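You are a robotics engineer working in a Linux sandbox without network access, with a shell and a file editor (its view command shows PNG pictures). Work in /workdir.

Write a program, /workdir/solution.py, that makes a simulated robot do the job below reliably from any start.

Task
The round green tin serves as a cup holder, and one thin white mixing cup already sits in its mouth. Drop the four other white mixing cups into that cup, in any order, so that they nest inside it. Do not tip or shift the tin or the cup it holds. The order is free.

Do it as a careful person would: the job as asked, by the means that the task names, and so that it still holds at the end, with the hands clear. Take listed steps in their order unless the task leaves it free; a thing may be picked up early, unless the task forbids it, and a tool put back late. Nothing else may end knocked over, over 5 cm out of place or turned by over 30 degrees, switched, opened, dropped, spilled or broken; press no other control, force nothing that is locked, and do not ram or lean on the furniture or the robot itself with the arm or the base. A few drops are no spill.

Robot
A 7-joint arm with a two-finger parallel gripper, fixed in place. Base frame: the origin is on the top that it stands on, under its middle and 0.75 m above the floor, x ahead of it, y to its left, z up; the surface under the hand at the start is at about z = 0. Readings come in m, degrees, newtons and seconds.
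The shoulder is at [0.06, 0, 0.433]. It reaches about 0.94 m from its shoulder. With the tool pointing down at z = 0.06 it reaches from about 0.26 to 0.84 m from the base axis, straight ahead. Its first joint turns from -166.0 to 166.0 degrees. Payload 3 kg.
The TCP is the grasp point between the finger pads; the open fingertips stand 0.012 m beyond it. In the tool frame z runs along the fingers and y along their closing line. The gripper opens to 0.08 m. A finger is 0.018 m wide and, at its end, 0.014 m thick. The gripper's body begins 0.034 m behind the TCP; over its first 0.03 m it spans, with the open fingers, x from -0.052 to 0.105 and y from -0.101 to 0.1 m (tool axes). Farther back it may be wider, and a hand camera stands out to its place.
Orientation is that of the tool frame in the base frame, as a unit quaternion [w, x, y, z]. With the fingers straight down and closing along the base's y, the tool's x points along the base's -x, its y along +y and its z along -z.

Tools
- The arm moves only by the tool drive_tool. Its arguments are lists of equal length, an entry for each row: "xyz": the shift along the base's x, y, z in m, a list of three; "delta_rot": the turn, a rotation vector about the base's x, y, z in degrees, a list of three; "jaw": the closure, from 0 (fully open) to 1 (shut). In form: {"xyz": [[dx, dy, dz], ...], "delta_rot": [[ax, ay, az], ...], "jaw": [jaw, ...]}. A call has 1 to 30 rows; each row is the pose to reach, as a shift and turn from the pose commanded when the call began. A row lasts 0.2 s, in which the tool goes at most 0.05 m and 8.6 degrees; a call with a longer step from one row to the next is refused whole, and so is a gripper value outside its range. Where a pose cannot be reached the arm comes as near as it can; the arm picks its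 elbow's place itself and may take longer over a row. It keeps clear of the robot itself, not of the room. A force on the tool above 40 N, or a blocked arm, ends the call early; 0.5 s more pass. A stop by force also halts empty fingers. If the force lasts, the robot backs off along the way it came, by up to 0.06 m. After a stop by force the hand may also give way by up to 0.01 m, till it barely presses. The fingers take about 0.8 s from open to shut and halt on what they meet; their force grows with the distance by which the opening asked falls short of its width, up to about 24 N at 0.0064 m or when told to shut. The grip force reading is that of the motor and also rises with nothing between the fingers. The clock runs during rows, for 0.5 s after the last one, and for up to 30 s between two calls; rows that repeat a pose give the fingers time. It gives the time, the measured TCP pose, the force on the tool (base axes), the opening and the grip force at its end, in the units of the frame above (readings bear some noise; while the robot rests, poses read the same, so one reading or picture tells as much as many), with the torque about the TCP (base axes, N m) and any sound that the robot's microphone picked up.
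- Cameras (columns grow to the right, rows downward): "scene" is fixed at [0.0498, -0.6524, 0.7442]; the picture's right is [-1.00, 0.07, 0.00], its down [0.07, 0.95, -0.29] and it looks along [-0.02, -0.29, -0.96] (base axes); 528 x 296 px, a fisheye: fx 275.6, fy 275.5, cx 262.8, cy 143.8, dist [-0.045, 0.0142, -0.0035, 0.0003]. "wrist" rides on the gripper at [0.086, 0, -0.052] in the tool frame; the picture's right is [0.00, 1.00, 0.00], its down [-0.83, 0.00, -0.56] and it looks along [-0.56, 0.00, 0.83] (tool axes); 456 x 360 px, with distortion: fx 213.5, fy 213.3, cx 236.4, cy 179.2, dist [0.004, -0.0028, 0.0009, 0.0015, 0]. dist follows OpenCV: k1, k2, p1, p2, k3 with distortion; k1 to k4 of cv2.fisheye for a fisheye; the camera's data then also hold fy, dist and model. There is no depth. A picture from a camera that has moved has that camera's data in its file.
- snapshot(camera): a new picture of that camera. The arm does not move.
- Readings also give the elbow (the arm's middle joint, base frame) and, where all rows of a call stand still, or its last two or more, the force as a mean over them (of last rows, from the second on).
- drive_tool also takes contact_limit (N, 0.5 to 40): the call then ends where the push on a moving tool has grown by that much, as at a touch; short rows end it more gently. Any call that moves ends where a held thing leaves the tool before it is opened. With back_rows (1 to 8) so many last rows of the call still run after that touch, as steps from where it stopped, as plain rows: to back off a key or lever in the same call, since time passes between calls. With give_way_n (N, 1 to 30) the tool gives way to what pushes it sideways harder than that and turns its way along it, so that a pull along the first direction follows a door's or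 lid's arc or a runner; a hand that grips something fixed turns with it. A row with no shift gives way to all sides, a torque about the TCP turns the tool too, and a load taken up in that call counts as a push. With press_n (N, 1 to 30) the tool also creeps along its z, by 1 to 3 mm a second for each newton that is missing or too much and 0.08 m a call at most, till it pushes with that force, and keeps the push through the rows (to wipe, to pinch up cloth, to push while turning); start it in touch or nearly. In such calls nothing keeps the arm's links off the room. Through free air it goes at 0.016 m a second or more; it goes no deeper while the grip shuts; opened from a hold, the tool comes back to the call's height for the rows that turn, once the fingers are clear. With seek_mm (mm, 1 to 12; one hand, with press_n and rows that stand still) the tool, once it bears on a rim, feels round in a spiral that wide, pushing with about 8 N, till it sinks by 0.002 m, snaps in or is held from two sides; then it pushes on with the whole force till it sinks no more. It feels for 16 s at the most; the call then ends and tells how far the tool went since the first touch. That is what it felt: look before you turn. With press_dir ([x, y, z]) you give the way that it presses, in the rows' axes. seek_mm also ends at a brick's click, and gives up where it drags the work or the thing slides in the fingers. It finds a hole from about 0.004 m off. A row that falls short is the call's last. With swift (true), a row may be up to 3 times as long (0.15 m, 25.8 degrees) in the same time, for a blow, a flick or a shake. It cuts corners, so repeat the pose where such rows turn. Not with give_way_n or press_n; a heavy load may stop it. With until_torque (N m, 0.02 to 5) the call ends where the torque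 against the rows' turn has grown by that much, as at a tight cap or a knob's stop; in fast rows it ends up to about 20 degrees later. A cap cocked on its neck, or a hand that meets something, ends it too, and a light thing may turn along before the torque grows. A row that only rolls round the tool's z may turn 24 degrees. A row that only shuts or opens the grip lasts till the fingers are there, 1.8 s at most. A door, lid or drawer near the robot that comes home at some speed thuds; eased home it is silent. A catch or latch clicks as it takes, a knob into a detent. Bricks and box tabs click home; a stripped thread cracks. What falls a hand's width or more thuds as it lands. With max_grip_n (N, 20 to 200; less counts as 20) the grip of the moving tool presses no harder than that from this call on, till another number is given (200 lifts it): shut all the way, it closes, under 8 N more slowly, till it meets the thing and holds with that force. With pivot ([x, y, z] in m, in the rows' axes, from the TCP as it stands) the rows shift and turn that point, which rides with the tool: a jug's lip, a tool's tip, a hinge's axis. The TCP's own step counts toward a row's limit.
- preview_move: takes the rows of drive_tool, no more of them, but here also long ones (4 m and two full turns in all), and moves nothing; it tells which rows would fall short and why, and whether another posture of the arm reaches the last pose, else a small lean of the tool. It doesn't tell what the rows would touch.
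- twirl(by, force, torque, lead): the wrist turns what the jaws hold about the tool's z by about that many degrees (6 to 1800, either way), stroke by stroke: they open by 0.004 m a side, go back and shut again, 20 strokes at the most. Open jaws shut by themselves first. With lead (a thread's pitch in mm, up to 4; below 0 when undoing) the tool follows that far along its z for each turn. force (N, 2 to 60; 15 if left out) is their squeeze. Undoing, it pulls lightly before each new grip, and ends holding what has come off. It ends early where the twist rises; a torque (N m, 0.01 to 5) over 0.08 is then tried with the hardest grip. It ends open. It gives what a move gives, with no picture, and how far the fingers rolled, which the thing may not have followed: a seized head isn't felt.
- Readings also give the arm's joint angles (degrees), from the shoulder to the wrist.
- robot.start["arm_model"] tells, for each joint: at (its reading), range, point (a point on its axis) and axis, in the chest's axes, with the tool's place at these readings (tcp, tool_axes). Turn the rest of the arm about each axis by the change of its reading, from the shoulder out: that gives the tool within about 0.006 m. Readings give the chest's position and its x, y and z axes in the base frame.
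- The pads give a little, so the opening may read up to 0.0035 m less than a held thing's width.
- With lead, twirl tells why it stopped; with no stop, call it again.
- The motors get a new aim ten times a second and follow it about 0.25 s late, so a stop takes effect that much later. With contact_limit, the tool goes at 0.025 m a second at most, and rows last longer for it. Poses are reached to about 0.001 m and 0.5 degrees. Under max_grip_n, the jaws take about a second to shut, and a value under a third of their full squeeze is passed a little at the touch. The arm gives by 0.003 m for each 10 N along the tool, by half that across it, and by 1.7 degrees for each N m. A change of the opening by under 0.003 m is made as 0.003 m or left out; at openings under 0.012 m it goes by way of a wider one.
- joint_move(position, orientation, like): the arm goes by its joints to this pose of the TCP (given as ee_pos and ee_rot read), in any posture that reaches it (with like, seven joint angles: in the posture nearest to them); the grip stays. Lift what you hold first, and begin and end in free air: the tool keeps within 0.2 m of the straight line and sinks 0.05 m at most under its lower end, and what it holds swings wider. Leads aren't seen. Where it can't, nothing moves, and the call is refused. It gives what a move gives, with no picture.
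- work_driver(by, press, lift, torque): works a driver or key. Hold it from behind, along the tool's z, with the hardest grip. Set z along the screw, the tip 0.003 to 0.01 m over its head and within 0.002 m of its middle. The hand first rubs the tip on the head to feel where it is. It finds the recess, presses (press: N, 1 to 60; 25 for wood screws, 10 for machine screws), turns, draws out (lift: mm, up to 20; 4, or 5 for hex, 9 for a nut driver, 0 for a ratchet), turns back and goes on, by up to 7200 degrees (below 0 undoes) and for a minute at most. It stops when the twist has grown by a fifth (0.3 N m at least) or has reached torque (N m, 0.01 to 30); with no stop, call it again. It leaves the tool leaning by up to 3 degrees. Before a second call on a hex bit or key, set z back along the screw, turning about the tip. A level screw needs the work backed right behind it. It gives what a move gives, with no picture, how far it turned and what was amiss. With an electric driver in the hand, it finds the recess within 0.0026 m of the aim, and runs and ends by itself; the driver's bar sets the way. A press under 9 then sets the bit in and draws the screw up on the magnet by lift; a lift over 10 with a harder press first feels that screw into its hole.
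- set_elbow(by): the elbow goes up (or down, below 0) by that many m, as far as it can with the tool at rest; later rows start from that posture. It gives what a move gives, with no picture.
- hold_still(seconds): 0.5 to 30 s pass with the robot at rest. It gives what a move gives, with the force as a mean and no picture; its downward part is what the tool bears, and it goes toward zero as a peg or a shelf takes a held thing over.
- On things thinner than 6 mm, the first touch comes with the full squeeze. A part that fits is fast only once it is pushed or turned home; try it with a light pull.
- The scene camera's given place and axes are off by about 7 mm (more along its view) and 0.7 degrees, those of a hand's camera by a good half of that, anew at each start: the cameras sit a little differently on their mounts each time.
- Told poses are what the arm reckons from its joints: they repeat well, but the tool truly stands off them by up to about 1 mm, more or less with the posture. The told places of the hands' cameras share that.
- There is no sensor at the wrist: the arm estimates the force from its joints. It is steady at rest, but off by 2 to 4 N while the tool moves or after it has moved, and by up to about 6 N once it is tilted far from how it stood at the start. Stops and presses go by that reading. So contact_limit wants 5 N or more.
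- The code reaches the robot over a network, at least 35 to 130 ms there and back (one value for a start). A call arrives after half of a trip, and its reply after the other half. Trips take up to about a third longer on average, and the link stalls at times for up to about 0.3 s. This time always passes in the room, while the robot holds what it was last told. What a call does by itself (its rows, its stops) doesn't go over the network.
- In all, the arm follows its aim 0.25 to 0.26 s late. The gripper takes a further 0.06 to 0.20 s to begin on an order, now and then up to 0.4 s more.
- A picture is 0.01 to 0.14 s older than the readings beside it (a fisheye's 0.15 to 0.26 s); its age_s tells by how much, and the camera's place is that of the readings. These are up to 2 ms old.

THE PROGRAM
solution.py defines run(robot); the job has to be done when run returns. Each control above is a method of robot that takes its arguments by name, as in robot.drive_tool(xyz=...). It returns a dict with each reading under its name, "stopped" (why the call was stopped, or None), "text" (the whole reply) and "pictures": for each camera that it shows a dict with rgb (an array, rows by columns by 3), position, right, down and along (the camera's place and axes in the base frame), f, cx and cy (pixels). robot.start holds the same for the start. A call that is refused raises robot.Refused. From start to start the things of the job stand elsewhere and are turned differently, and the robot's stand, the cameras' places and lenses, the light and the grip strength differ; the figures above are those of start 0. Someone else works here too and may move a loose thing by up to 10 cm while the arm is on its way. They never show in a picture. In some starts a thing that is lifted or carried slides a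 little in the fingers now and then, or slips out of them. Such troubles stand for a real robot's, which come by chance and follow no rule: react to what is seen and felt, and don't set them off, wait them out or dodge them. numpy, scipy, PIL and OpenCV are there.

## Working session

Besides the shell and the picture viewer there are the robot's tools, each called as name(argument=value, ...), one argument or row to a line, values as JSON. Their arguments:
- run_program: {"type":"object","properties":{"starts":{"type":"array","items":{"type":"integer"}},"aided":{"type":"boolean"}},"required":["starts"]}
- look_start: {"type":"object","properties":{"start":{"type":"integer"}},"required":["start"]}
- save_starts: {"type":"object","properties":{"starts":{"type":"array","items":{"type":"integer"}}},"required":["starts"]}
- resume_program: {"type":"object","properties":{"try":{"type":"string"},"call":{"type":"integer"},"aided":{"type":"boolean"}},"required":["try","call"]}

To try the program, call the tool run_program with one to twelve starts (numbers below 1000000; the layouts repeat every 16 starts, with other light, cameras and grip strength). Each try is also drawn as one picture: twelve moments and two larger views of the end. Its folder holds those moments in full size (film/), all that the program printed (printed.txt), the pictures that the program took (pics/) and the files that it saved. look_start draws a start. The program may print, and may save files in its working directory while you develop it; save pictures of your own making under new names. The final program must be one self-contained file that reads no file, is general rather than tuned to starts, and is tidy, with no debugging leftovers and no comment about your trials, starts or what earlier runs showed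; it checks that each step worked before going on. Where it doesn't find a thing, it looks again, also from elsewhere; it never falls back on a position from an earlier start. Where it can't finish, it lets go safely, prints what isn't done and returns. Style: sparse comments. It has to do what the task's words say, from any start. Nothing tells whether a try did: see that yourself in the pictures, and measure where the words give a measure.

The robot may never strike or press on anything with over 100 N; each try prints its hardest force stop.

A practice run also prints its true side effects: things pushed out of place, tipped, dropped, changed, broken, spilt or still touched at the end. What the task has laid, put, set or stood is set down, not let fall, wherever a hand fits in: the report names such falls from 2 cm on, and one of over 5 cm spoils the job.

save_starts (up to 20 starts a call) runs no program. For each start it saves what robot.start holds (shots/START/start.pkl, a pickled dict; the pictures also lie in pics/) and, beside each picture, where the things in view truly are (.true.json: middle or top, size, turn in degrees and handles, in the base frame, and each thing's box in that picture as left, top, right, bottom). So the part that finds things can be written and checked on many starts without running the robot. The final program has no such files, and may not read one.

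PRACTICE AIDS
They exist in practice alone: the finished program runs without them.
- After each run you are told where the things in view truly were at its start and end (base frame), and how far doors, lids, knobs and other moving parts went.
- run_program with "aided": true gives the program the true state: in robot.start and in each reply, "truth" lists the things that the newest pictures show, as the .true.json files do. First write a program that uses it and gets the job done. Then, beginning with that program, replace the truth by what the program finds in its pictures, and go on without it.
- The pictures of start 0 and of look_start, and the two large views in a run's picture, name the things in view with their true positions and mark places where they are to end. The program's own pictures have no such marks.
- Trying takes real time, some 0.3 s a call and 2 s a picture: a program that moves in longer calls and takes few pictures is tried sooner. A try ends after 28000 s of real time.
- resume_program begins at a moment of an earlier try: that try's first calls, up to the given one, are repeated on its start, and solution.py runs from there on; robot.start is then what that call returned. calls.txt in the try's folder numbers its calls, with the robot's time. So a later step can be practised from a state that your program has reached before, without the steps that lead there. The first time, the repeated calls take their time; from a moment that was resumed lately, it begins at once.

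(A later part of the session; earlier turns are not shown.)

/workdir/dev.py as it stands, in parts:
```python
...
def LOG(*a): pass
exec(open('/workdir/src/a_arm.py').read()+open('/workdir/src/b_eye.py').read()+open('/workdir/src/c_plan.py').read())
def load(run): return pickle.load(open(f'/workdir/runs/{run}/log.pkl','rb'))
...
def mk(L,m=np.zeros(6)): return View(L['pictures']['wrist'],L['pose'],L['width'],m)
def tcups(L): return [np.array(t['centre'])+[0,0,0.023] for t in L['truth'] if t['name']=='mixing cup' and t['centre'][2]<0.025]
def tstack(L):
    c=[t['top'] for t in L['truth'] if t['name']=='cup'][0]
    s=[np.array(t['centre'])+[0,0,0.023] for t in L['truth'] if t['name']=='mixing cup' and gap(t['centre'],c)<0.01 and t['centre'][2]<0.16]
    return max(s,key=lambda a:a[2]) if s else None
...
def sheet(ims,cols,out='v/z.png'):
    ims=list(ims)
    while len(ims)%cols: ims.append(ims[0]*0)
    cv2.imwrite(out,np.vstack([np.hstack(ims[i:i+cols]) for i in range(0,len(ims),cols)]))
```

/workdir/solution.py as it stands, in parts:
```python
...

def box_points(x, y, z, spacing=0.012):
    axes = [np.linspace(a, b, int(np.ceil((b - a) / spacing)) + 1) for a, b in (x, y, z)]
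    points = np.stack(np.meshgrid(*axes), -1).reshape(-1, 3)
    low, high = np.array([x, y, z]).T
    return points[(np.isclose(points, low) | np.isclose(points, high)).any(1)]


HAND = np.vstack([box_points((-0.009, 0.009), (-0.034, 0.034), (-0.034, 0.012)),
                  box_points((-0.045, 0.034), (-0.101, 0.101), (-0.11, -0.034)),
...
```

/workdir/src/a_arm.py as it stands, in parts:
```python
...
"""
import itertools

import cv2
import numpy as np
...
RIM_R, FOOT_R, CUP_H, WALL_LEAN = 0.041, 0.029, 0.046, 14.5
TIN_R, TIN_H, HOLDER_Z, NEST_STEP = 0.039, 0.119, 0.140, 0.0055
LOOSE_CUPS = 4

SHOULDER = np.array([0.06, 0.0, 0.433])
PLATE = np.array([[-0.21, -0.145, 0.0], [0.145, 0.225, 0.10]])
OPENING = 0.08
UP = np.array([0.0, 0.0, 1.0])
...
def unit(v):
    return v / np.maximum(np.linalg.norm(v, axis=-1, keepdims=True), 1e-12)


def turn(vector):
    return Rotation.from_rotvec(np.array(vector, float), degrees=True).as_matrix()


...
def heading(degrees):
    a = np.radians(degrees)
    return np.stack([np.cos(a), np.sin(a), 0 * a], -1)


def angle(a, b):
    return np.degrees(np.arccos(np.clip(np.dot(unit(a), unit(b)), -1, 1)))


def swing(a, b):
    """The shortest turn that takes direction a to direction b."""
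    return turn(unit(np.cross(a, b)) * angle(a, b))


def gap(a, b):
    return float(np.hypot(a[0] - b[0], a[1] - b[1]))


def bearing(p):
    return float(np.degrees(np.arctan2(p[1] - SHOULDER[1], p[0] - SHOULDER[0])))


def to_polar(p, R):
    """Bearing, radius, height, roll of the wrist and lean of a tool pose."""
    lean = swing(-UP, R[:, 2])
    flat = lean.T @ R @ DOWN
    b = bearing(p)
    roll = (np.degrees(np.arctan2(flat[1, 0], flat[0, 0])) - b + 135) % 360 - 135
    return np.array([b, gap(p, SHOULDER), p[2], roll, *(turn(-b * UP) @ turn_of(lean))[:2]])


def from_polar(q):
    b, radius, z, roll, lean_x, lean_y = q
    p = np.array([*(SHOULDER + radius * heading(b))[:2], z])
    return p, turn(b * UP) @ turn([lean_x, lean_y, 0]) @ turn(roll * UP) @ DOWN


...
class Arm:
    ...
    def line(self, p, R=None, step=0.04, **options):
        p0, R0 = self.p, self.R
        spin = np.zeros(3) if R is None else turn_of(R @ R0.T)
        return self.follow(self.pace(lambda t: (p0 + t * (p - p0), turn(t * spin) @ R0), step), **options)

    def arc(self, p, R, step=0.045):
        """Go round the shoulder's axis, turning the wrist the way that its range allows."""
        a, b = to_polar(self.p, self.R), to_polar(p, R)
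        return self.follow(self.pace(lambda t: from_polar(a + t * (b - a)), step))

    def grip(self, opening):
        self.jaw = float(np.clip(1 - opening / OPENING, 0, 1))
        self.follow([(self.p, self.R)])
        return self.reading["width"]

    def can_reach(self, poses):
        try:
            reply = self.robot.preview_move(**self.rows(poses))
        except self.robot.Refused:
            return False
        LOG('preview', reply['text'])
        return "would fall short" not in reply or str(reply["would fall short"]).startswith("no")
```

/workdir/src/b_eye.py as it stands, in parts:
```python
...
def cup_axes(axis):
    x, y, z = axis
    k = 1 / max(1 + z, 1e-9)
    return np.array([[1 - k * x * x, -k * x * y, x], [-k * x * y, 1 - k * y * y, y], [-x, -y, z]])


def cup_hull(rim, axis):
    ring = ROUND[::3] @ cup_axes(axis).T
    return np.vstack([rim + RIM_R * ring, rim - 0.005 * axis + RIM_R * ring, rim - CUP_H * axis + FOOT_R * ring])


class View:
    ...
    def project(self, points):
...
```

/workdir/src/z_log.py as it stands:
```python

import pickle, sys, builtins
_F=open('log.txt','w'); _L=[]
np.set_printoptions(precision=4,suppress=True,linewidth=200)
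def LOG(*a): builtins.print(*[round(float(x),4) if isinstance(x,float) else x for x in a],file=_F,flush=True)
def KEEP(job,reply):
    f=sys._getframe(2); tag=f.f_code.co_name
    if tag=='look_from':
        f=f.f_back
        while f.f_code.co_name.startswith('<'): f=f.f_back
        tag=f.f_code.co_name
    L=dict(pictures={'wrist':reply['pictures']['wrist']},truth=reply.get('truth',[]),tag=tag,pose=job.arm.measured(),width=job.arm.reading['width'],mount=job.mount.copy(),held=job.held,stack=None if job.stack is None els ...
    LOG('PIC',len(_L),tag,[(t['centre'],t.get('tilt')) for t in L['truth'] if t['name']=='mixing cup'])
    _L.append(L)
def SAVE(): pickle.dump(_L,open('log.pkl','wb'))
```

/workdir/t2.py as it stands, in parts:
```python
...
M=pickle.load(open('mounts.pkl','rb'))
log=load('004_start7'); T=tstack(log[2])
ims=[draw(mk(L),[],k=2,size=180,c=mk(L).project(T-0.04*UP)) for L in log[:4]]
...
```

View /workdir/v/z.png

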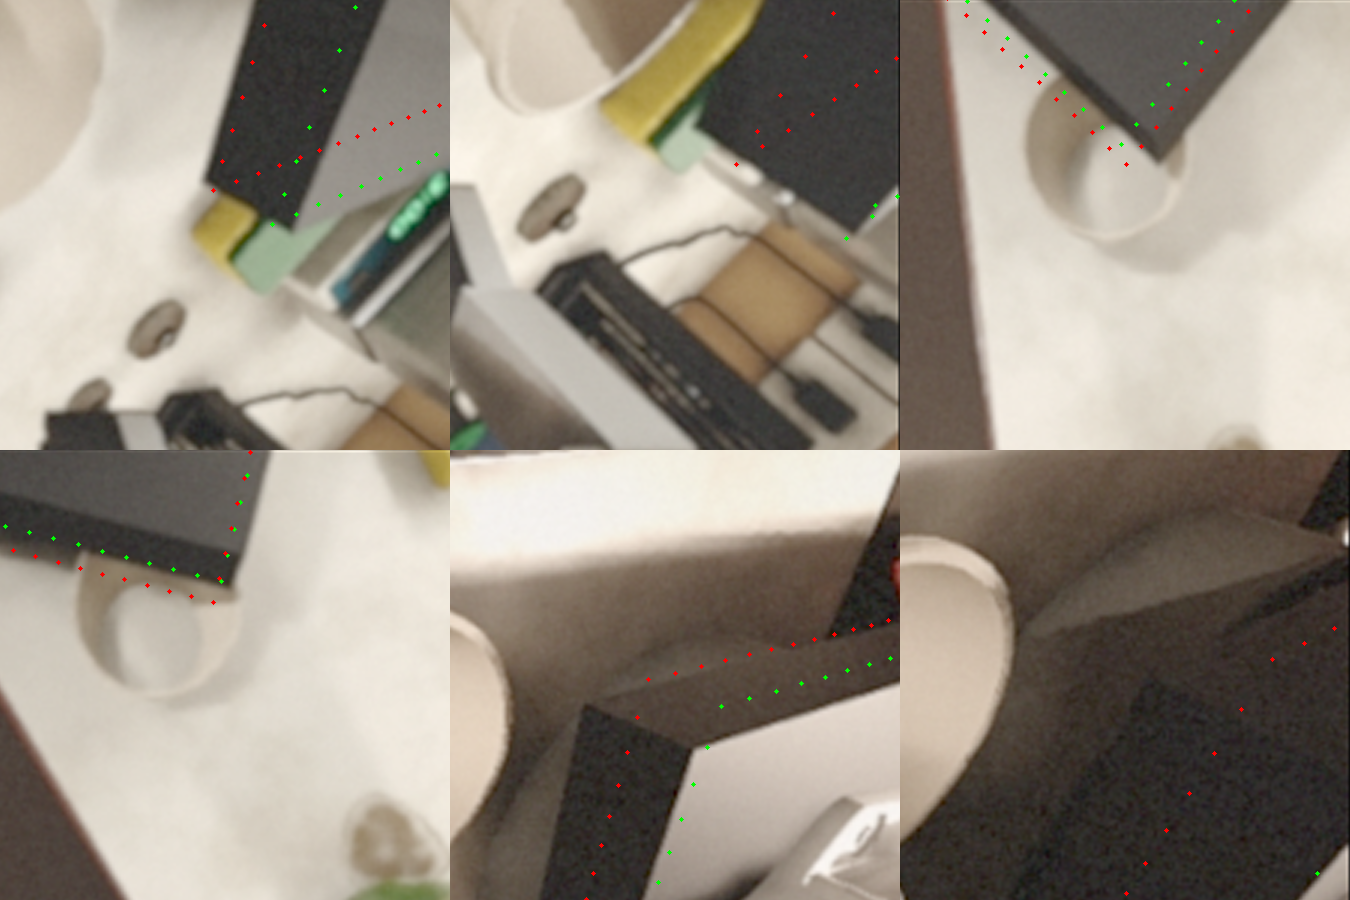

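```bash
cd /workdir && cat > t.py <<'EOF'
from dev import *
P=[('006_start29',14,(295,229),(206,181)),('006_start29',15,(408,234),(244,127)),('006_start29',16,None,(258,164)),('006_start29',21,None,(232,137)),('006_start23',21,(243,298),(134,254)),('006_start23',22,None,(248,230))]
obs={}
for run,i,a,b in P:
    L=load(run)[i]; v=mk(L,L['mount']); c=np.clip(v.project(np.array([0.145,-0.145,0.09])),[75,75],[381,285])
    for nm,q in(('top',a),('bot',b)):
        if q: obs.setdefault((run,nm),[]).append((v,np.array(q)/3-75+c)); obs.setdefault(('all',nm),[]).append((v,np.array(q)/3-75+c))
for k,o in obs.items():
    if len(o)>1:
        s=least_squares(lambda x:np.concatenate([v.project(x)-u for v,u in o]),[0.14,-0.14,0.09]); print(k,s.x.round(4),np.abs(s.fun).max().round(1))
EOF
python t.py
```

```text
('006_start29', 'top') [ 0.1469 -0.1277  0.1   ] 0.6
('all', 'top') [ 0.145  -0.1303  0.1003] 1.6
('006_start29', 'bot') [ 0.1476 -0.1272  0.0671] 1.2
('all', 'bot') [ 0.146  -0.1296  0.068 ] 1.8
('006_start23', 'bot') [ 0.1465 -0.1306  0.0681] 0.0
```

```bash
cd /workdir && cat > t.py <<'EOF'
from dev import *
import glob
ims=[]
for f in sorted(glob.glob('runs/00[3-6]_*/log.pkl')):
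    run=f.split('/')[1]; log=load(run); S=[L for L in log if L['tag']=='survey'][0]; T=tstack(S)
    near=min(tcups(S),key=lambda c:gap(c,SHOULDER))
    print(run[4:],round(bearing(T)),near[:2],end=' | ')
    if run in('006_start26','006_start21','004_start7','004_start9','004_start13','006_start30') or bearing(T)>20:
        v=mk(S,S.get('mount',np.zeros(6))); im=(255*(v.rgb[...,::-1]/255.)**0.6).astype(np.uint8).copy()
        P=np.array([[0.146,y,0.1] for y in np.arange(-0.13,0.131,0.02)]+[[x,s*0.13,0.1] for x in np.arange(0.126,-0.1,-0.02) for s in(1,-1)])
        for u in v.project(P): cv2.circle(im,tuple(np.round(u).astype(int).tolist()),1,(0,255,0),-1)
        cv2.putText(im,run,(5,190),0,0.5,(0,255,255)); ims.append(im[:200])
sheet(ims[:6],3)
EOF
python t.py
```

```text
start15 54 [0.236 0.206] | start3 -49 [ 0.119 -0.167] | start0 -95 [ 0.042 -0.214] | start1 3 [ 0.242 -0.052] | start10 3 [0.218 0.077] | start11 3 [0.234 0.031] | start13 -49 [ 0.112 -0.201] | start14 -95 [ 0.082 -0.201] | start4 3 [0.379 0.117] | start5 3 [0.345 0.11 ] | start6 3 [ 0.213 -0.036] | start7 -3 [ 0.192 -0.112] | start8 3 [0.446 0.132] | start9 3 [0.341 0.   ] | start12 3 [ 0.322 -0.069] | start16 -95 [ 0.042 -0.214] | start17 3 [ 0.242 -0.052] | start18 3 [ 0.261 -0.06 ] | start19 -49 [ 0.119 -0.167] | start20 3 [0.379 0.117] | start21 3 [0.345 0.11 ] | start22 3 [ 0.213 -0.036] | start23 -3 [ 0.192 -0.112] | start24 3 [0.446 0.132] | start25 3 [0.341 0.   ] | start26 3 [0.218 0.077] | start27 3 [0.234 0.031] | start28 3 [ 0.322 -0.069] | start29 -49 [ 0.112 -0.201] | start30 -95 [ 0.082 -0.201] | 
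```

View /workdir/v/z.png

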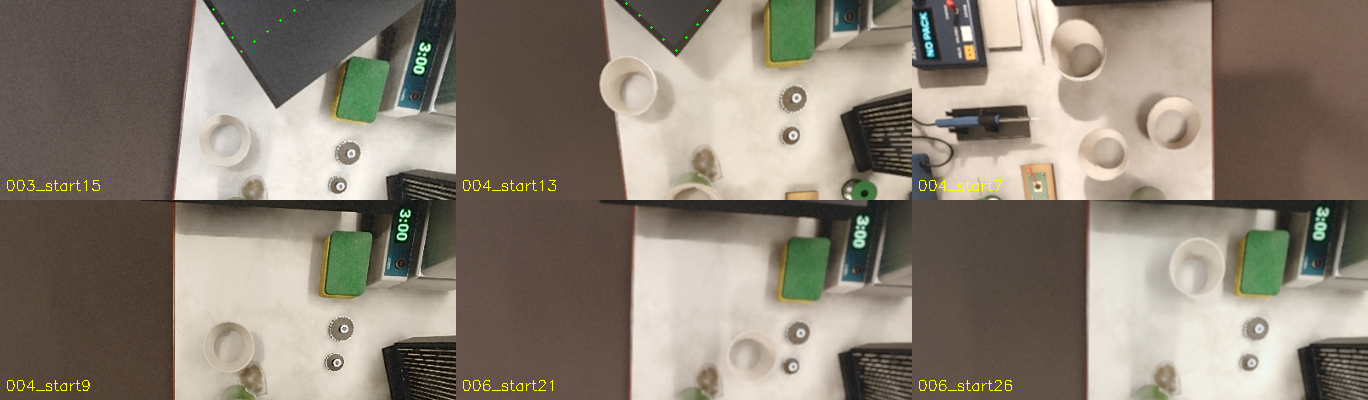

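```bash
cd /workdir && sed -i 's/^PLATE = .*/PLATE = np.array([[-0.21, -0.131, 0.066], [0.147, 0.222, 0.101]])/' src/a_arm.py && cat > src/c_plan.py <<'EOF'


HAND = np.vstack([box_points((-0.045, 0.034), (-0.101, 0.101), (-0.11, -0.034)),
                  box_points((-0.052, 0.105), (-0.025, 0.025), (-0.09, -0.034)),
                  box_points((-0.06, 0.06), (-0.06, 0.06), (-0.24, -0.11), 0.02),
                  box_points((-0.009, 0.009), (-0.034, 0.034), (-0.034, 0.012))])
FINGERTIPS = np.array([[0.009, 0, 0.012], [-0.009, 0, 0.012]])
PINCH_DEPTH = 0.0095
PINCH_OPENING = 0.034
TRAVEL_Z = 0.245


def plate_offset(points):
    return points - np.clip(points, *PLATE)


def clearance(points, posts):
    """Least distance of points from the robot's plate and from posts (x, y, top) of a cup's width."""
    least = np.linalg.norm(plate_offset(points), axis=1).min()
    for post in posts:
        side = np.hypot(*(points[:, :2] - post[:2]).T) - RIM_R
        above = points[:, 2] - post[2]
        outside = np.hypot(np.maximum(side, 0), np.maximum(above, 0))
        least = min(least, np.where(outside > 0, outside, np.maximum(side, above)).min())
    return float(least)


def posture(p, R):
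    """How far the arm must stretch, and how much its wrist bends, with the elbow up."""
    hub = p - 0.2104 * R[:, 2]
    out = forearm = heading(bearing(hub))
    for _ in range(4):
        wrist = hub - 0.088 * unit(forearm - R[:, 2] * (forearm @ R[:, 2]))
        stretch = np.linalg.norm(wrist - SHOULDER)
        along = unit(wrist - SHOULDER)
        dip = np.arccos(np.clip((stretch ** 2 + 0.3928 ** 2 - 0.3266 ** 2) / (2 * stretch * 0.3928), -1, 1))
        forearm = along * np.cos(dip) - unit(UP - along * along[2]) * np.sin(dip)
    return stretch, angle(forearm, R[:, 2]) * (1 if (hub - wrist) @ out > 0 else -1)


def excess(amount, scale):
    return (max(0, amount) / scale) ** 2


class Pinch:
    """A way to take a cup by its wall: from which side, and how the hand is turned.

    `pitch` turns the hand in the wall's plane; `lean` tips it outward, and the cup follows as the fingers shut.
    """

    def __init__(self, cup, side, flip, pitch, lean):
        out = cup_axes(cup.axis) @ heading(side)
        tangent = np.cross(cup.axis, out)
        wall = turn(WALL_LEAN * tangent)
        z, y = wall @ -cup.axis, flip * wall @ out
        seated = turn(pitch * y) @ np.column_stack([np.cross(y, z), y, z])
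        self.R = turn(lean * tangent) @ seated
        offset = (RIM_R - 0.002) * out + (PINCH_DEPTH - (FINGERTIPS @ seated.T @ z).max()) * z
        self.held = Cup(seated.T @ -offset, seated.T @ cup.axis)
        self.p = cup.rim + offset
        self.cost = abs(pitch) / 20 + lean / 10 + excess(abs(pitch) - 20, 20) + excess(lean - 14, 7)
        self.top = None
        self.free = self.way_out(cup.rim)
        self.args = (side, flip, pitch, lean)  # LOG(

    def way_out(self, rim):
        """The first shift with the cup: just off the bench, and out from under the plate."""
        if rim[2] > PLATE[1, 2]:
            return 0.04 * UP
        away = unit(plate_offset(self.p) * [1, 1, 0])
        for shift in np.arange(0, 0.1, 0.005):
            if np.hypot(*plate_offset(rim + shift * away)[:2]) > RIM_R + 0.012:
                break
        return shift * away + (0.004 if shift > 0.015 else 0.012) * UP

    def judge(self, posts, clutter):
        roll = to_polar(self.p, self.R)[3]
        stretch, bend = posture(self.p, self.R)
        if not -80 < roll < 170 or stretch > 0.722:
            return False
        hand = self.p + HAND @ self.R.T
        room = min(clearance(hand, posts), hand[:, 2].min())
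        self.room = room  # LOG(
        self.cost += (abs(roll - 20) / 150 + excess(0.035 - room, 0.012) + excess(0.012 - room, 0.004)
                      + excess(stretch - 0.69, 0.012) + excess(25 - bend, 12)
                      + min(2, max(0, 0.02 - clutter.clearance(hand)) / 0.02))
        return room > 0.003

    def choose_way_up(self, posts):
        """The point at travel height through which the hand comes and goes."""
        load = np.vstack([HAND, cup_hull(*self.held)]) @ self.R.T
        start = self.p + self.free
        least = np.inf
        for shift in [0 * UP] + [r * heading(a) for r in (0.03, 0.06, 0.1, 0.14) for a in range(0, 360, 45)]:
            top = np.array([*(start + shift)[:2], max(TRAVEL_Z, start[2] + 0.03)])
            stretch, bend = posture(top, self.R)
            room = min(clearance(start + t * (top - start) + load, posts) for t in (0.1, 0.25, 0.4, 0.55, 0.7))
            cost = (np.linalg.norm(shift) / 0.1 + excess(0.02 - room, 0.008) + excess(0.26 - stretch, 0.015)
                    + excess(25 - bend, 12) + excess(stretch - 0.62, 0.03))
            if cost < least:
                least, self.top = cost, top
        self.cost += 0.5 * least


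def rank_pinches(cup, posts, clutter):
    leans = (0, 7, 14, 21) if cup.axis[2] > 0.99 else (0,)
    ways = itertools.product(range(0, 360, 15), (1, -1), (0, -20, 20, -40, 40), leans)
    pinches = [pinch for pinch in (Pinch(cup, *way) for way in ways) if pinch.judge(posts, clutter)]
    pinches = sorted(pinches, key=lambda pinch: pinch.cost)[:16]
    for pinch in pinches:
        pinch.choose_way_up(posts)
    return sorted(pinches, key=lambda pinch: pinch.cost)
EOF
python - <<'EOF'
s=open('/workdir/src/a_arm.py').read()
s=s.replace("import itertools\n","import itertools\nfrom collections import namedtuple\n")
s=s.replace("LOOSE_CUPS = 4\n","LOOSE_CUPS = 4\nCup = namedtuple(\"Cup\", \"rim axis\")\n")
s=s.replace('''def to_polar(p, R):''','''def box_points(x, y, z, spacing=0.012):
    axes = [np.linspace(a, b, int(np.ceil((b - a) / spacing)) + 1) for a, b in (x, y, z)]
    points = np.stack(np.meshgrid(*axes), -1).reshape(-1, 3)
    low, high = np.array([x, y, z]).T
    return points[(np.isclose(points, low) | np.isclose(points, high)).any(1)]


def to_polar(p, R):''')
open('/workdir/src/a_arm.py','w').write(s)
EOF
cat > t.py <<'EOF'
from dev import *
class NC:
    def clearance(s,p): return 1
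for c,T in(((0.114,-0.136),(0.297,-0.269)),((0.114,-0.125),(0.297,-0.269)),((0.114,-0.15),(0.297,-0.269)),((0.16,0.0),(0.45,0.02)),((0.15,0.0),(0.45,0.02)),((0.192,-0.112),(0.45,-0.02)),((0.042,-0.214),(0.02,-0.45)),((0.933,-0.05),(0.45,0.02)),((0.97,0.05),(0.45,0.02)),((1.01,0.05),(0.45,0.02)),((0.365,0.02),(0.45,0.02))):
    t=time.time(); P=rank_pinches(Cup(np.array([*c,CUP_H]),UP),[np.array([*T,0.16])],NC())
    print(c,round(time.time()-t,1),[(p.args,round(p.cost,1),round(p.room,3),p.free.round(3).tolist(),(p.top-p.p).round(2).tolist()) for p in P[:2]])
EOF
python t.py | sed 's/np.float64//g'
```

```text
(0.114, -0.136) 3.5 [((270, -1, 0, 14), (7.1), 0.009, [0.0, -0.05, 0.004], [0.0, -0.08, 0.2]), ((270, -1, 0, 21), (7.1), 0.013, [0.0, -0.05, 0.004], [0.0, -0.08, 0.2])]
(0.114, -0.125) 2.6 [((270, -1, 0, 21), (12.1), 0.006, [0.0, -0.06, 0.004], [0.0, -0.09, 0.2]), ((270, -1, 0, 14), (12.7), 0.004, [0.0, -0.06, 0.004], [0.0, -0.09, 0.2])]
(0.114, -0.15) 2.8 [((270, -1, 0, 14), (4.6), 0.016, [0.0, -0.035, 0.004], [0.0, -0.06, 0.2]), ((240, -1, 20, 14), (5.1), (0.017), [0.0, -0.035, 0.004], [0.0, -0.06, 0.19])]
(0.16, 0.0) 2.7 [((0, -1, 0, 14), (5.8), 0.014, [0.04, 0.0, 0.004], [0.08, 0.04, 0.2]), ((0, -1, 0, 21), (6.1), (0.017), [0.04, 0.0, 0.004], [0.06, -0.02, 0.2])]
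(0.15, 0.0) 3.1 [((0, -1, 0, 21), (8.0), 0.011, [0.05, 0.0, 0.004], [0.07, -0.02, 0.2]), ((0, -1, 0, 14), (8.5), 0.009, [0.05, 0.0, 0.004], [0.09, 0.04, 0.2])]
(0.192, -0.112) 3.1 [((285, -1, 20, 0), (2.9), 0.022, [0.009, -0.003, 0.012], [0.07, -0.0, 0.19]), ((285, -1, 20, 7), (3.0), (0.025), [0.009, -0.003, 0.012], [0.04, -0.0, 0.19])]
(0.042, -0.214) 2.9 [((210, -1, 20, 0), (1.6), (0.028), [0.0, 0.0, 0.012], [-0.02, -0.02, 0.19]), ((225, -1, 0, 7), (1.8), (0.025), [0.0, 0.0, 0.012], [-0.02, -0.02, 0.2])]
(0.933, -0.05) 2.6 [((180, 1, 0, 14), (4.1), (0.022), [0.0, 0.0, 0.012], [-0.03, 0.0, 0.2]), ((165, 1, 0, 14), (4.3), (0.022), [0.0, 0.0, 0.012], [-0.03, 0.0, 0.2])]
(0.97, 0.05) 1.3 []
(1.01, 0.05) 1.4 []
(0.365, 0.02) 3.0 [((90, 1, -20, 14), (8.3), 0.014, [0.0, 0.0, 0.012], [0.0, 0.1, 0.19]), ((75, 1, -20, 14), (10.3), 0.008, [0.0, 0.0, 0.012], [-0.1, 0.1, 0.19])]
```

```bash
cd /workdir && sed -i 's/(0.004 if shift > 0.015 else 0.012)/(0.002 if shift > 0.015 else 0.012)/' src/c_plan.py && cat > src/e5.py <<'EOF'

import json
class NC:
    def clearance(s,p): return 1
def run(robot):
    arm=Arm(robot); rng=np.random.default_rng(5); out=open('data.jsonl','w')
    def cups(): return [t for t in arm.reading['truth'] if t['name']=='mixing cup']
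    tin=[np.array([*t['top'][:2],HOLDER_Z]) for t in robot.start['truth'] if t['name']=='cup'][0]
    b=bearing(tin)
    def scan():
        arm.jaw=0; arm.line(np.array([*arm.p[:2],max(arm.p[2],0.26)])); arm.arc(*from_polar([b,0.42,0.42,0,0,12])); arm.reading=dict(arm.reading,truth=robot.snapshot(camera='wrist')['truth'])
        return [(np.array(t['centre']),t['tilt']) for t in cups()]
    C=scan(); losses=0
    for k in range(130):
        top=max(c[2] for c,t in C if gap(c,tin)<0.03)+0.023
        if any(t>4 for c,t in C if gap(c,tin)<0.04): print('stack odd',k); break
        loose=[c for c,t in C if t<3 and 0.02<c[2]<0.026]
        cand=[c for c in loose if 0.25<gap(c,SHOULDER)<0.8 and abs(bearing(c)-b)<25]
        if not cand: break
        c=cand[k%len(cand)]; cup=Cup(np.array([*c[:2],CUP_H]),UP); posts=[np.array([*tin[:2],top])]+[np.array([*o[:2],0.08 if t>3 else CUP_H]) for o,t in C if o is not c and 0<o[2]<0.06]
        pitch,lean=[(0,0),(20,0),(-20,0),(0,14),(40,0),(-40,0),(0,21),(0,0),(20,14)][k%9]
        P=[p for p in (Pinch(Cup(cup.rim+[*rng.normal(0,.001,2),0],UP),s,f,pitch,lean) for s in range(0,360,30) for f in(1,-1)) if p.judge(posts,NC()) and p.room>0.012]
        if not P: continue
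        pin=min(P,key=lambda p:p.cost); pin.choose_way_up(posts)
        if not arm.can_reach([(pin.top,pin.R),(pin.p,pin.R)]): continue
        arm.jaw=1-PINCH_OPENING/OPENING; arm.arc(pin.top,pin.R); near=pin.p-0.03*pin.R[:,2]; arm.line(near)
        if min(gap(t['centre'],c) for t in cups())>0.003: arm.line(pin.top); C=scan(); continue
        arm.line(pin.p); arm.grip(0)
        R=from_polar([b,0,0,0,0,0])[1]; R=swing(R@pin.held.axis,UP)@R; g=np.array([*tin[:2],top+0.051])-R@pin.held.rim; over=np.array([*g[:2],0.255])
        steps=[lambda:arm.line(pin.p+pin.free,step=0.015),lambda:arm.line(pin.top),lambda:arm.arc(over,R),lambda:arm.line(g),lambda:arm.line(over),lambda:arm.arc(pin.top,pin.R),lambda:arm.line(pin.p+0.02*UP),lambda:arm.line(pin.p+0.004*UP,step=0.01)]
        rec=dict(k=k,way=(pitch,lean),lost=None)
        for i,s in enumerate(steps):
            ok=s(); want=arm.p+arm.R@(pin.held.rim-0.023*pin.held.axis); t=min(cups(),key=lambda t:np.linalg.norm(t['centre']-want)); dev=1000*arm.R.T@(t['centre']-want)
            if i in(0,3): rec[f'dev{i}']=[*dev.round().tolist(),t['tilt']]
            if not ok or np.linalg.norm(dev)>25:
                rec.update(lost=i,why=str(arm.reading['stopped'])[:50],at=arm.p.round(3).tolist(),time=arm.reading['time_s']); break
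        if rec['lost'] is None: arm.grip(0.022); arm.line(near); arm.line(pin.top); C=[(np.array(t['centre']),t['tilt']) for t in cups()]
        else:
            robot.hold_still(seconds=1.5); old=C; C=scan(); rec['end']=[(x.tolist(),t) for x,t in C if all(np.linalg.norm(x-o)>0.002 or abs(t-u)>2 for o,u in old)]; losses+=1
        out.write(json.dumps(rec)+'\n'); out.flush()
        if k==44 and not losses: break
EOF
cat src/a_arm.py src/b_eye.py src/c_plan.py src/e5.py src/z_log.py > solution.py
cat > st2.py <<'EOF'
import json,glob,sys,numpy as np,collections
by=collections.defaultdict(list)
for f in sorted(glob.glob(f'runs/{sys.argv[1]}_*/data.jsonl')):
    D=[json.loads(l) for l in open(f)]; print(f.split('/')[1],len(D))
    for d in D:
        by[tuple(d['way'])].append(d)
        if d['lost'] is not None: print('  ',d['way'],d['lost'],d['why'][15:32],d['at'],d['time'],d['end'])
for k,v in by.items():
    a=np.abs([d['dev0'][:3] for d in v if 'dev0' in d]); print(k,len(v),'lost',sum(d['lost'] is not None for d in v),'dev0 med',np.median(a,0),'p90',np.percentile(a,90,axis=0).round(),'tilt3',np.percentile([d['dev3'][3] for d in v if 'dev3' in d],[50,90,100]).round())
EOF
```

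```text
(no output)
```

run_program(
  starts=[26,21,30,28],
  aided=true,
)

```text
start 26: the program crashed; ended at 725 s after 450 calls; force stops 0; side effects: none; picture: runs/012_start26/film.png
truly, at the start (base frame, m): mixing cup middle [0.777, 0.066, 0.023], turned -116.0 degrees; cup top [0.45, 0.02, 0.1], turned 0.0 degrees; mixing cup middle [0.218, 0.077, 0.023], turned -101.0 degrees; mixing cup middle [0.584, 0.087, 0.023], turned -140.0 degrees; mixing cup middle [0.92, 0.12, 0.023], turned 42.0 degrees; fume fan switch middle [0.372, 0.325, 0.143], turned to -22.0 degrees (shut -22.0, open 22.0); spray can middle [0.52, 0.56, 0.661], turned 0.0 degrees; fume fan middle [0.37, 0.33, 0.065], turned 20.0 degrees; soldering heat dial middle [0.502, 0.434, 0.075], turned to 0.0 degrees (shut 0.0, open 140.0); soldering station switch middle [0.548, 0.427, 0.077], turned to -22.0 degrees (shut -22.0, open 22.0); top left parts cabinet drawer middle [0.471, 0.691, 0.233], slid to 0.0 (shut 0.0, open 0.125); shock absorber middle [0.451, 0.681, 0.213], turned 90.0 degrees; shock absorber middle [0.491, 0.681, 0.213], turned 90.0 degrees; spray can middle [0.6, 0.56, 0.661], turned 20.0 degrees; solder reel middle [0.483, 0.31, 0.013], turned 0.0 degrees; soldering station middle [0.52, 0.456, 0.032], turned 0.0 degrees
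truly, at the end (base frame, m): mixing cup middle [0.839, 0.01, 0.023], turned -106.0 degrees; cup top [0.45, 0.02, 0.1], turned 0.0 degrees; mixing cup middle [0.218, 0.077, 0.023], turned -101.0 degrees; mixing cup middle [0.552, 0.102, 0.023], turned -135.0 degrees; mixing cup middle [0.92, 0.12, 0.023], turned 42.0 degrees; tweezers leg middle [0.761, 0.182, 0.004], turned to -0.0 degrees (shut 0.0, open 6.0); tweezers middle [0.77, 0.189, 0.005], turned 4.0 degrees; charging tile middle [0.785, 0.243, 0.003], turned 0.0 degrees; servo tester dial middle [0.919, 0.256, 0.036], turned to 0.0 degrees (shut 0.0, open 140.0); servo tester switch middle [0.957, 0.248, 0.039], turned to -22.0 degrees (shut -22.0, open 22.0); servo plug middle [1.036, 0.136, 0.005], turned 35.0 degrees; servo tester middle [0.935, 0.27, 0.026], turned 0.0 degrees; test servo horn middle [0.954, 0.301, 0.057], turned to -20.0 degrees (shut -60.0, open 60.0); battery charger middle [0.77, 0.33, 0.013], turned 0.0 degrees; contact cleaner can middle [1.135, 0.001, 0.064], turned -11.0 degrees; soldering iron middle [0.615, 0.266, 0.033], turned 0.0 degrees
truly, parts that move: fume fan switch turns from -22 (shut) to 22 (open) degrees: -22 at the start, -22 to -22 on the way, -22 at the end; soldering heat dial turns from 0 (shut) to 140 (open) degrees: 0 at the start, 0 to 0 on the way, 0 at the end; soldering station switch turns from -22 (shut) to 22 (open) degrees: -22 at the start, -22 to -22 on the way, -22 at the end; top left parts cabinet drawer slides from 0 (shut) to 125 (open) mm: 0 at the start, 0 to 0 on the way, 0 at the end; tweezers leg turns from 0 (shut) to 6 (open) degrees: -0 at the start, -0 to -0 on the way, -0 at the end; servo tester dial turns from 0 (shut) to 140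 (open) degrees: 0 at the start, 0 to 0 on the way, 0 at the end; test servo horn turns from -60 (shut) to 60 (open) degrees: -20 at the start, -20 to -20 on the way, -20 at the end; fume fan rotor turns from 0 (shut) to 360 (open) degrees: -0 at the start, -0 to -0 on the way, -0 at the end
Traceback (most recent call last):
  File "solution.py", line 646, in run
    top=max(c[2] for c,t in C if gap(c,tin)<0.03)+0.023
        ~~~^^^^^^^^^^^^^^^^^^^^^^^^^^^^^^^^^^^^^^
ValueError: max() iterable argument is empty

start 21: the program ran to its end; ended at 1131 s after 648 calls; force stops 0; side effects: none; picture: runs/012_start21/film.png
truly, at the start (base frame, m): mixing cup middle [0.785, -0.054, 0.023], turned -180.0 degrees; cup top [0.45, 0.02, 0.1], turned 0.0 degrees; mixing cup middle [0.345, 0.11, 0.023], turned 176.0 degrees; mixing cup middle [0.556, 0.097, 0.023], turned 158.0 degrees; mixing cup middle [0.798, 0.083, 0.023], turned 92.0 degrees; shock absorber middle [0.279, 0.54, 0.583], turned 0.0 degrees; fume fan switch middle [0.372, 0.325, 0.143], turned to -22.0 degrees (shut -22.0, open 22.0); shock absorber middle [0.279, 0.575, 0.583], turned 9.0 degrees; ultrasonic bath lid middle [0.14, 0.33, 0.146], turned 0.0 degrees; shock absorber middle [0.279, 0.61, 0.583], turned 18.0 degrees; parts bin middle [0.28, 0.6, 0.635], turned 0.0 degrees; fume fan middle [0.37, 0.33, 0.065], turned 20.0 degrees; ultrasonic bath start button middle [0.202, 0.257, 0.047], slid to -0.0 (shut 0.0, open 0.002); ultrasonic bath middle [0.14, 0.309, 0.065], turned 0.0 degrees; spray can middle [0.52, 0.56, 0.661], turned 0.0 degrees; sponge middle [0.2, 0.185, 0.016]
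truly, at the end (base frame, m): mixing cup middle [0.816, -0.016, 0.023], turned -166.0 degrees; cup top [0.45, 0.02, 0.1], turned 0.0 degrees; mixing cup middle [0.359, 0.087, 0.023], turned 170.0 degrees; mixing cup middle [0.536, 0.095, 0.023], turned 165.0 degrees; mixing cup middle [0.822, 0.068, 0.023], turned 104.0 degrees; mixing cup middle [0.45, 0.02, 0.117], turned 0.0 degrees; tweezers leg middle [0.761, 0.182, 0.004], turned to -0.0 degrees (shut 0.0, open 6.0); tweezers middle [0.77, 0.189, 0.005], turned 4.0 degrees; tea tin middle [0.45, 0.02, 0.06], turned 0.0 degrees; contact cleaner can middle [1.135, 0.001, 0.064], turned -11.0 degrees; charging tile middle [0.785, 0.243, 0.003], turned 0.0 degrees; servo plug middle [1.036, 0.136, 0.005], turned 35.0 degrees; servo tester dial middle [0.919, 0.256, 0.036], turned to 0.0 degrees (shut 0.0, open 140.0); tool case lid middle [1.163, -0.017, 0.04], turned to -0.0 degrees (shut 0.0, open 170.0); servo tester switch middle [0.957, 0.248, 0.039], turned to -22.0 degrees (shut -22.0, open 22.0)
truly, parts that move: fume fan switch turns from -22 (shut) to 22 (open) degrees: -22 at the start, -22 to -22 on the way, -22 at the end; ultrasonic bath start button slides from 0 (shut) to 2 (open) mm: -0 at the start, -0 to -0 on the way, -0 at the end; tweezers leg turns from 0 (shut) to 6 (open) degrees: -0 at the start, -0 to -0 on the way, -0 at the end; servo tester dial turns from 0 (shut) to 140 (open) degrees: 0 at the start, 0 to 0 on the way, 0 at the end; tool case lid turns from 0 (shut) to 170 (open) degrees: -0 at the start, -0 to -0 on the way, -0 at the end; fume fan rotor turns from 0 (shut) to 360 (open) degrees: -0 at the start, -0 to -0 on the way, -0 at the end; test servo horn turns from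 -60 (shut) to 60 (open) degrees: -20 at the start, -20 to -20 on the way, -20 at the end; soldering station switch turns from -22 (shut) to 22 (open) degrees: -22 at the start, -22 to -22 on the way, -22 at the end

start 30: the program ran to its end; ended at 2273 s after 1485 calls; force stops 0; side effects: none; picture: runs/012_start30/film.png
truly, at the start (base frame, m): mixing cup middle [0.07, -0.681, 0.023], turned 118.0 degrees; cup top [0.02, -0.45, 0.1], turned -90.0 degrees; mixing cup middle [0.082, -0.201, 0.023], turned 71.0 degrees; mixing cup middle [0.068, -0.558, 0.023], turned -15.0 degrees; mixing cup middle [0.112, -0.863, 0.023], turned -70.0 degrees; mixing cup middle [0.02, -0.45, 0.117], turned -90.0 degrees; fume fan switch middle [0.325, -0.372, 0.143], turned to -22.0 degrees (shut -22.0, open 22.0); tea tin middle [0.02, -0.45, 0.06], turned -90.0 degrees; fume fan rotor middle [0.329, -0.37, 0.07], turned to -0.0 degrees (shut 0.0, open 360.0); small gear middle [0.195, -0.36, 0.008], turned -90.0 degrees; fume fan middle [0.33, -0.37, 0.065], turned -70.0 degrees; large gear middle [0.2, -0.3, 0.008], turned -90.0 degrees; circuit board jig middle [0.215, -0.5, 0.007], turned -90.0 degrees; ultrasonic bath start button middle [0.257, -0.202, 0.047], slid to -0.0 (shut 0.0, open 0.002); ultrasonic bath lid middle [0.33, -0.14, 0.146], turned -90.0 degrees; solder reel middle [0.31, -0.483, 0.013], turned -90.0 degrees
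truly, at the end (base frame, m): mixing cup middle [-0.012, -0.758, 0.023], turned 82.0 degrees; mixing cup middle [0.082, -0.201, 0.023], turned 71.0 degrees; mixing cup middle [0.058, -0.521, 0.023], turned -15.0 degrees; mixing cup middle [0.112, -0.863, 0.023], turned -70.0 degrees; tweezers leg middle [0.182, -0.761, 0.004], turned to -0.0 degrees (shut 0.0, open 6.0); tweezers middle [0.189, -0.77, 0.005], turned -86.0 degrees; mixing cup middle [0.018, -0.447, 0.118], turned -90.0 degrees; tea tin middle [0.018, -0.447, 0.06], turned -90.0 degrees; charging tile middle [0.243, -0.785, 0.003], turned -90.0 degrees; charger mode switch middle [0.292, -0.78, 0.039], turned to -22.0 degrees (shut -22.0, open 22.0); servo tester dial middle [0.256, -0.919, 0.036], turned to 0.0 degrees (shut 0.0, open 140.0); servo plug middle [0.136, -1.036, 0.005], turned -55.0 degrees; charger start button middle [0.297, -0.814, 0.027], slid to -0.0 (shut 0.0, open 0.002); servo tester switch middle [0.248, -0.957, 0.039], turned to -22.0 degrees (shut -22.0, open 22.0); soldering iron middle [0.257, -0.613, 0.033], turned -93.0 degrees; contact cleaner can middle [0.001, -1.135, 0.064], turned -101.0 degrees
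truly, parts that move: fume fan switch turns from -22 (shut) to 22 (open) degrees: -22 at the start, -22 to -22 on the way, -22 at the end; fume fan rotor turns from 0 (shut) to 360 (open) degrees: -0 at the start, -0 to -0 on the way, -0 at the end; ultrasonic bath start button slides from 0 (shut) to 2 (open) mm: -0 at the start, -0 to -0 on the way, -0 at the end; tweezers leg turns from 0 (shut) to 6 (open) degrees: -0 at the start, -0 to -0 on the way, -0 at the end; servo tester dial turns from 0 (shut) to 140 (open) degrees: 0 at the start, 0 to 0 on the way, 0 at the end; soldering station switch turns from -22 (shut) to 22 (open) degrees: -22 at the start, -22 to -22 on the way, -22 at the end; soldering heat dial turns from 0 (shut) to 140 (open) degrees: 0 at the start, 0 to 0 on the way, 0 at the end; charger mode switch turns from -22 (shut) to 22 (open) degrees: -22 at the start, -22 to -22 on the way, -22 at the end

start 28: the program ran to its end; ended at 1391 s after 894 calls; force stops 0; side effects: cup was dropped, not set down; picture: runs/012_start28/film.png
truly, at the start (base frame, m): mixing cup middle [0.583, -0.053, 0.023], turned 73.0 degrees; cup top [0.45, 0.02, 0.1], turned 0.0 degrees; mixing cup middle [0.322, -0.069, 0.023], turned -178.0 degrees; mixing cup middle [0.584, 0.112, 0.023], turned 74.0 degrees; mixing cup middle [0.776, 0.098, 0.023], turned 180.0 degrees; mixing cup middle [0.45, 0.02, 0.117], turned 0.0 degrees; tea tin middle [0.45, 0.02, 0.06], turned 0.0 degrees
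truly, at the end (base frame, m): mixing cup middle [0.612, -0.295, -0.727], turned -108.0 degrees; cup top [0.45, 0.02, 0.1], turned 0.0 degrees; mixing cup middle [0.394, -0.234, -0.727], turned -137.0 degrees; mixing cup middle [0.741, -0.428, -0.727], turned 83.0 degrees; mixing cup middle [0.45, 0.02, 0.123], turned -177.0 degrees; mixing cup middle [0.45, 0.02, 0.118], turned 0.0 degrees; tea tin middle [0.45, 0.02, 0.06], turned 0.0 degrees; fume fan switch middle [0.372, 0.325, 0.143], turned to -22.0 degrees (shut -22.0, open 22.0)
truly, parts that move: fume fan switch turns from -22 (shut) to 22 (open) degrees: -22 at the start, -22 to -22 on the way, -22 at the end; tweezers leg turns from 0 (shut) to 6 (open) degrees: -0 at the start, -0 to -0 on the way, -0 at the end; fume fan rotor turns from 0 (shut) to 360 (open) degrees: -0 at the start, -0 to -0 on the way, -0 at the end; top tool chest drawer slides from 0 (shut) to 375 (open) mm: 0 at the start, 0 to 0 on the way, 0 at the end; second tool chest drawer slides from 0 (shut) to 375 (open) mm: 0 at the start, 0 to 0 on the way, 0 at the end; soldering station switch turns from -22 (shut) to 22 (open) degrees: -22 at the start, -22 to -22 on the way, -22 at the end; servo tester dial turns from 0 (shut) to 140 (open) degrees: 0 at the start, 0 to 0 on the way, 0 at the end; test servo horn turns from -60 (shut) to 60 (open) degrees: -20 at the start, -20 to -20 on the way, -20 at the end
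```

```bash
cd /workdir && python st2.py 012
```

```text
012_start21 40
012_start26 28
   [0, 21] 6  [0.763, 0.097, 0.068] 153.6 [[[0.815, 0.005, 0.023], 0]]
   [20, 0] 6 7: the held thing [0.787, 0.02, 0.072] 254.8 [[[0.814, 0.006, 0.023], 0]]
   [20, 0] 5 11: the held thin [0.778, 0.004, 0.244] 668.0 [[[0.833, 0.018, 0.023], 0]]
012_start28 57
   [0, 21] 4 3: the held thing [0.448, 0.06, 0.255] 346.6 [[[0.45, 0.02, 0.123], 0]]
   [0, 21] 5 7: the held thing [0.594, -0.16, 0.244] 740.3 [[[0.612, -0.295, -0.727], 0], [[0.593, 0.099, 0.023], 0]]
   [20, 0] 5 7: the held thing [0.608, 0.071, 0.245] 836.8 [[[0.63, 0.095, 0.023], 0]]
   [0, 0] 1 7: the held thing [0.614, 0.118, 0.245] 1002.5 [[[0.625, 0.101, 0.023], 0]]
   [20, 0] 5 9: the held thing [0.375, -0.104, 0.247] 1027.7 [[[0.394, -0.234, -0.727], 0]]
   [-20, 0] 1 4: the held thing [0.646, 0.065, 0.169] 1043.7 [[[0.665, 0.037, 0.023], 0]]
   [0, 14] 6 7: the held thing [0.643, 0.073, 0.068] 1068.2 [[[0.688, -0.002, 0.023], 0]]
   [0, 0] 1 3: the held thing [0.679, 0.016, 0.144] 1133.8 [[[0.699, -0.026, 0.023], 0]]
   [0, 0] 5 8: the held thing [0.68, -0.085, 0.246] 1384.5 [[[0.741, -0.428, -0.727], 0]]
012_start30 93
   [0, 21] 0  [0.148, -0.666, 0.056] 909.9 [[[0.103, -0.693, 0.023], 0]]
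(0, 0) 53 lost 3 dev0 med [1. 0. 0.] p90 [2. 1. 1.] tilt3 [0. 1. 4.]
(20, 0) 28 lost 4 dev0 med [1. 0. 1.] p90 [3. 1. 1.] tilt3 [1. 3. 3.]
(-20, 0) 27 lost 1 dev0 med [1. 1. 1.] p90 [2. 2. 1.] tilt3 [2. 2. 3.]
(0, 14) 27 lost 1 dev0 med [1. 1. 1.] p90 [2. 1. 2.] tilt3 [1. 2. 3.]
(40, 0) 29 lost 0 dev0 med [1. 1. 1.] p90 [2. 2. 1.] tilt3 [1. 2. 5.]
(0, 21) 28 lost 4 dev0 med [1. 1. 2.] p90 [2. 1. 3.] tilt3 [1. 3. 3.]
(20, 14) 26 lost 0 dev0 med [1. 1. 2.] p90 [2. 2. 2.] tilt3 [1. 2. 3.]
```

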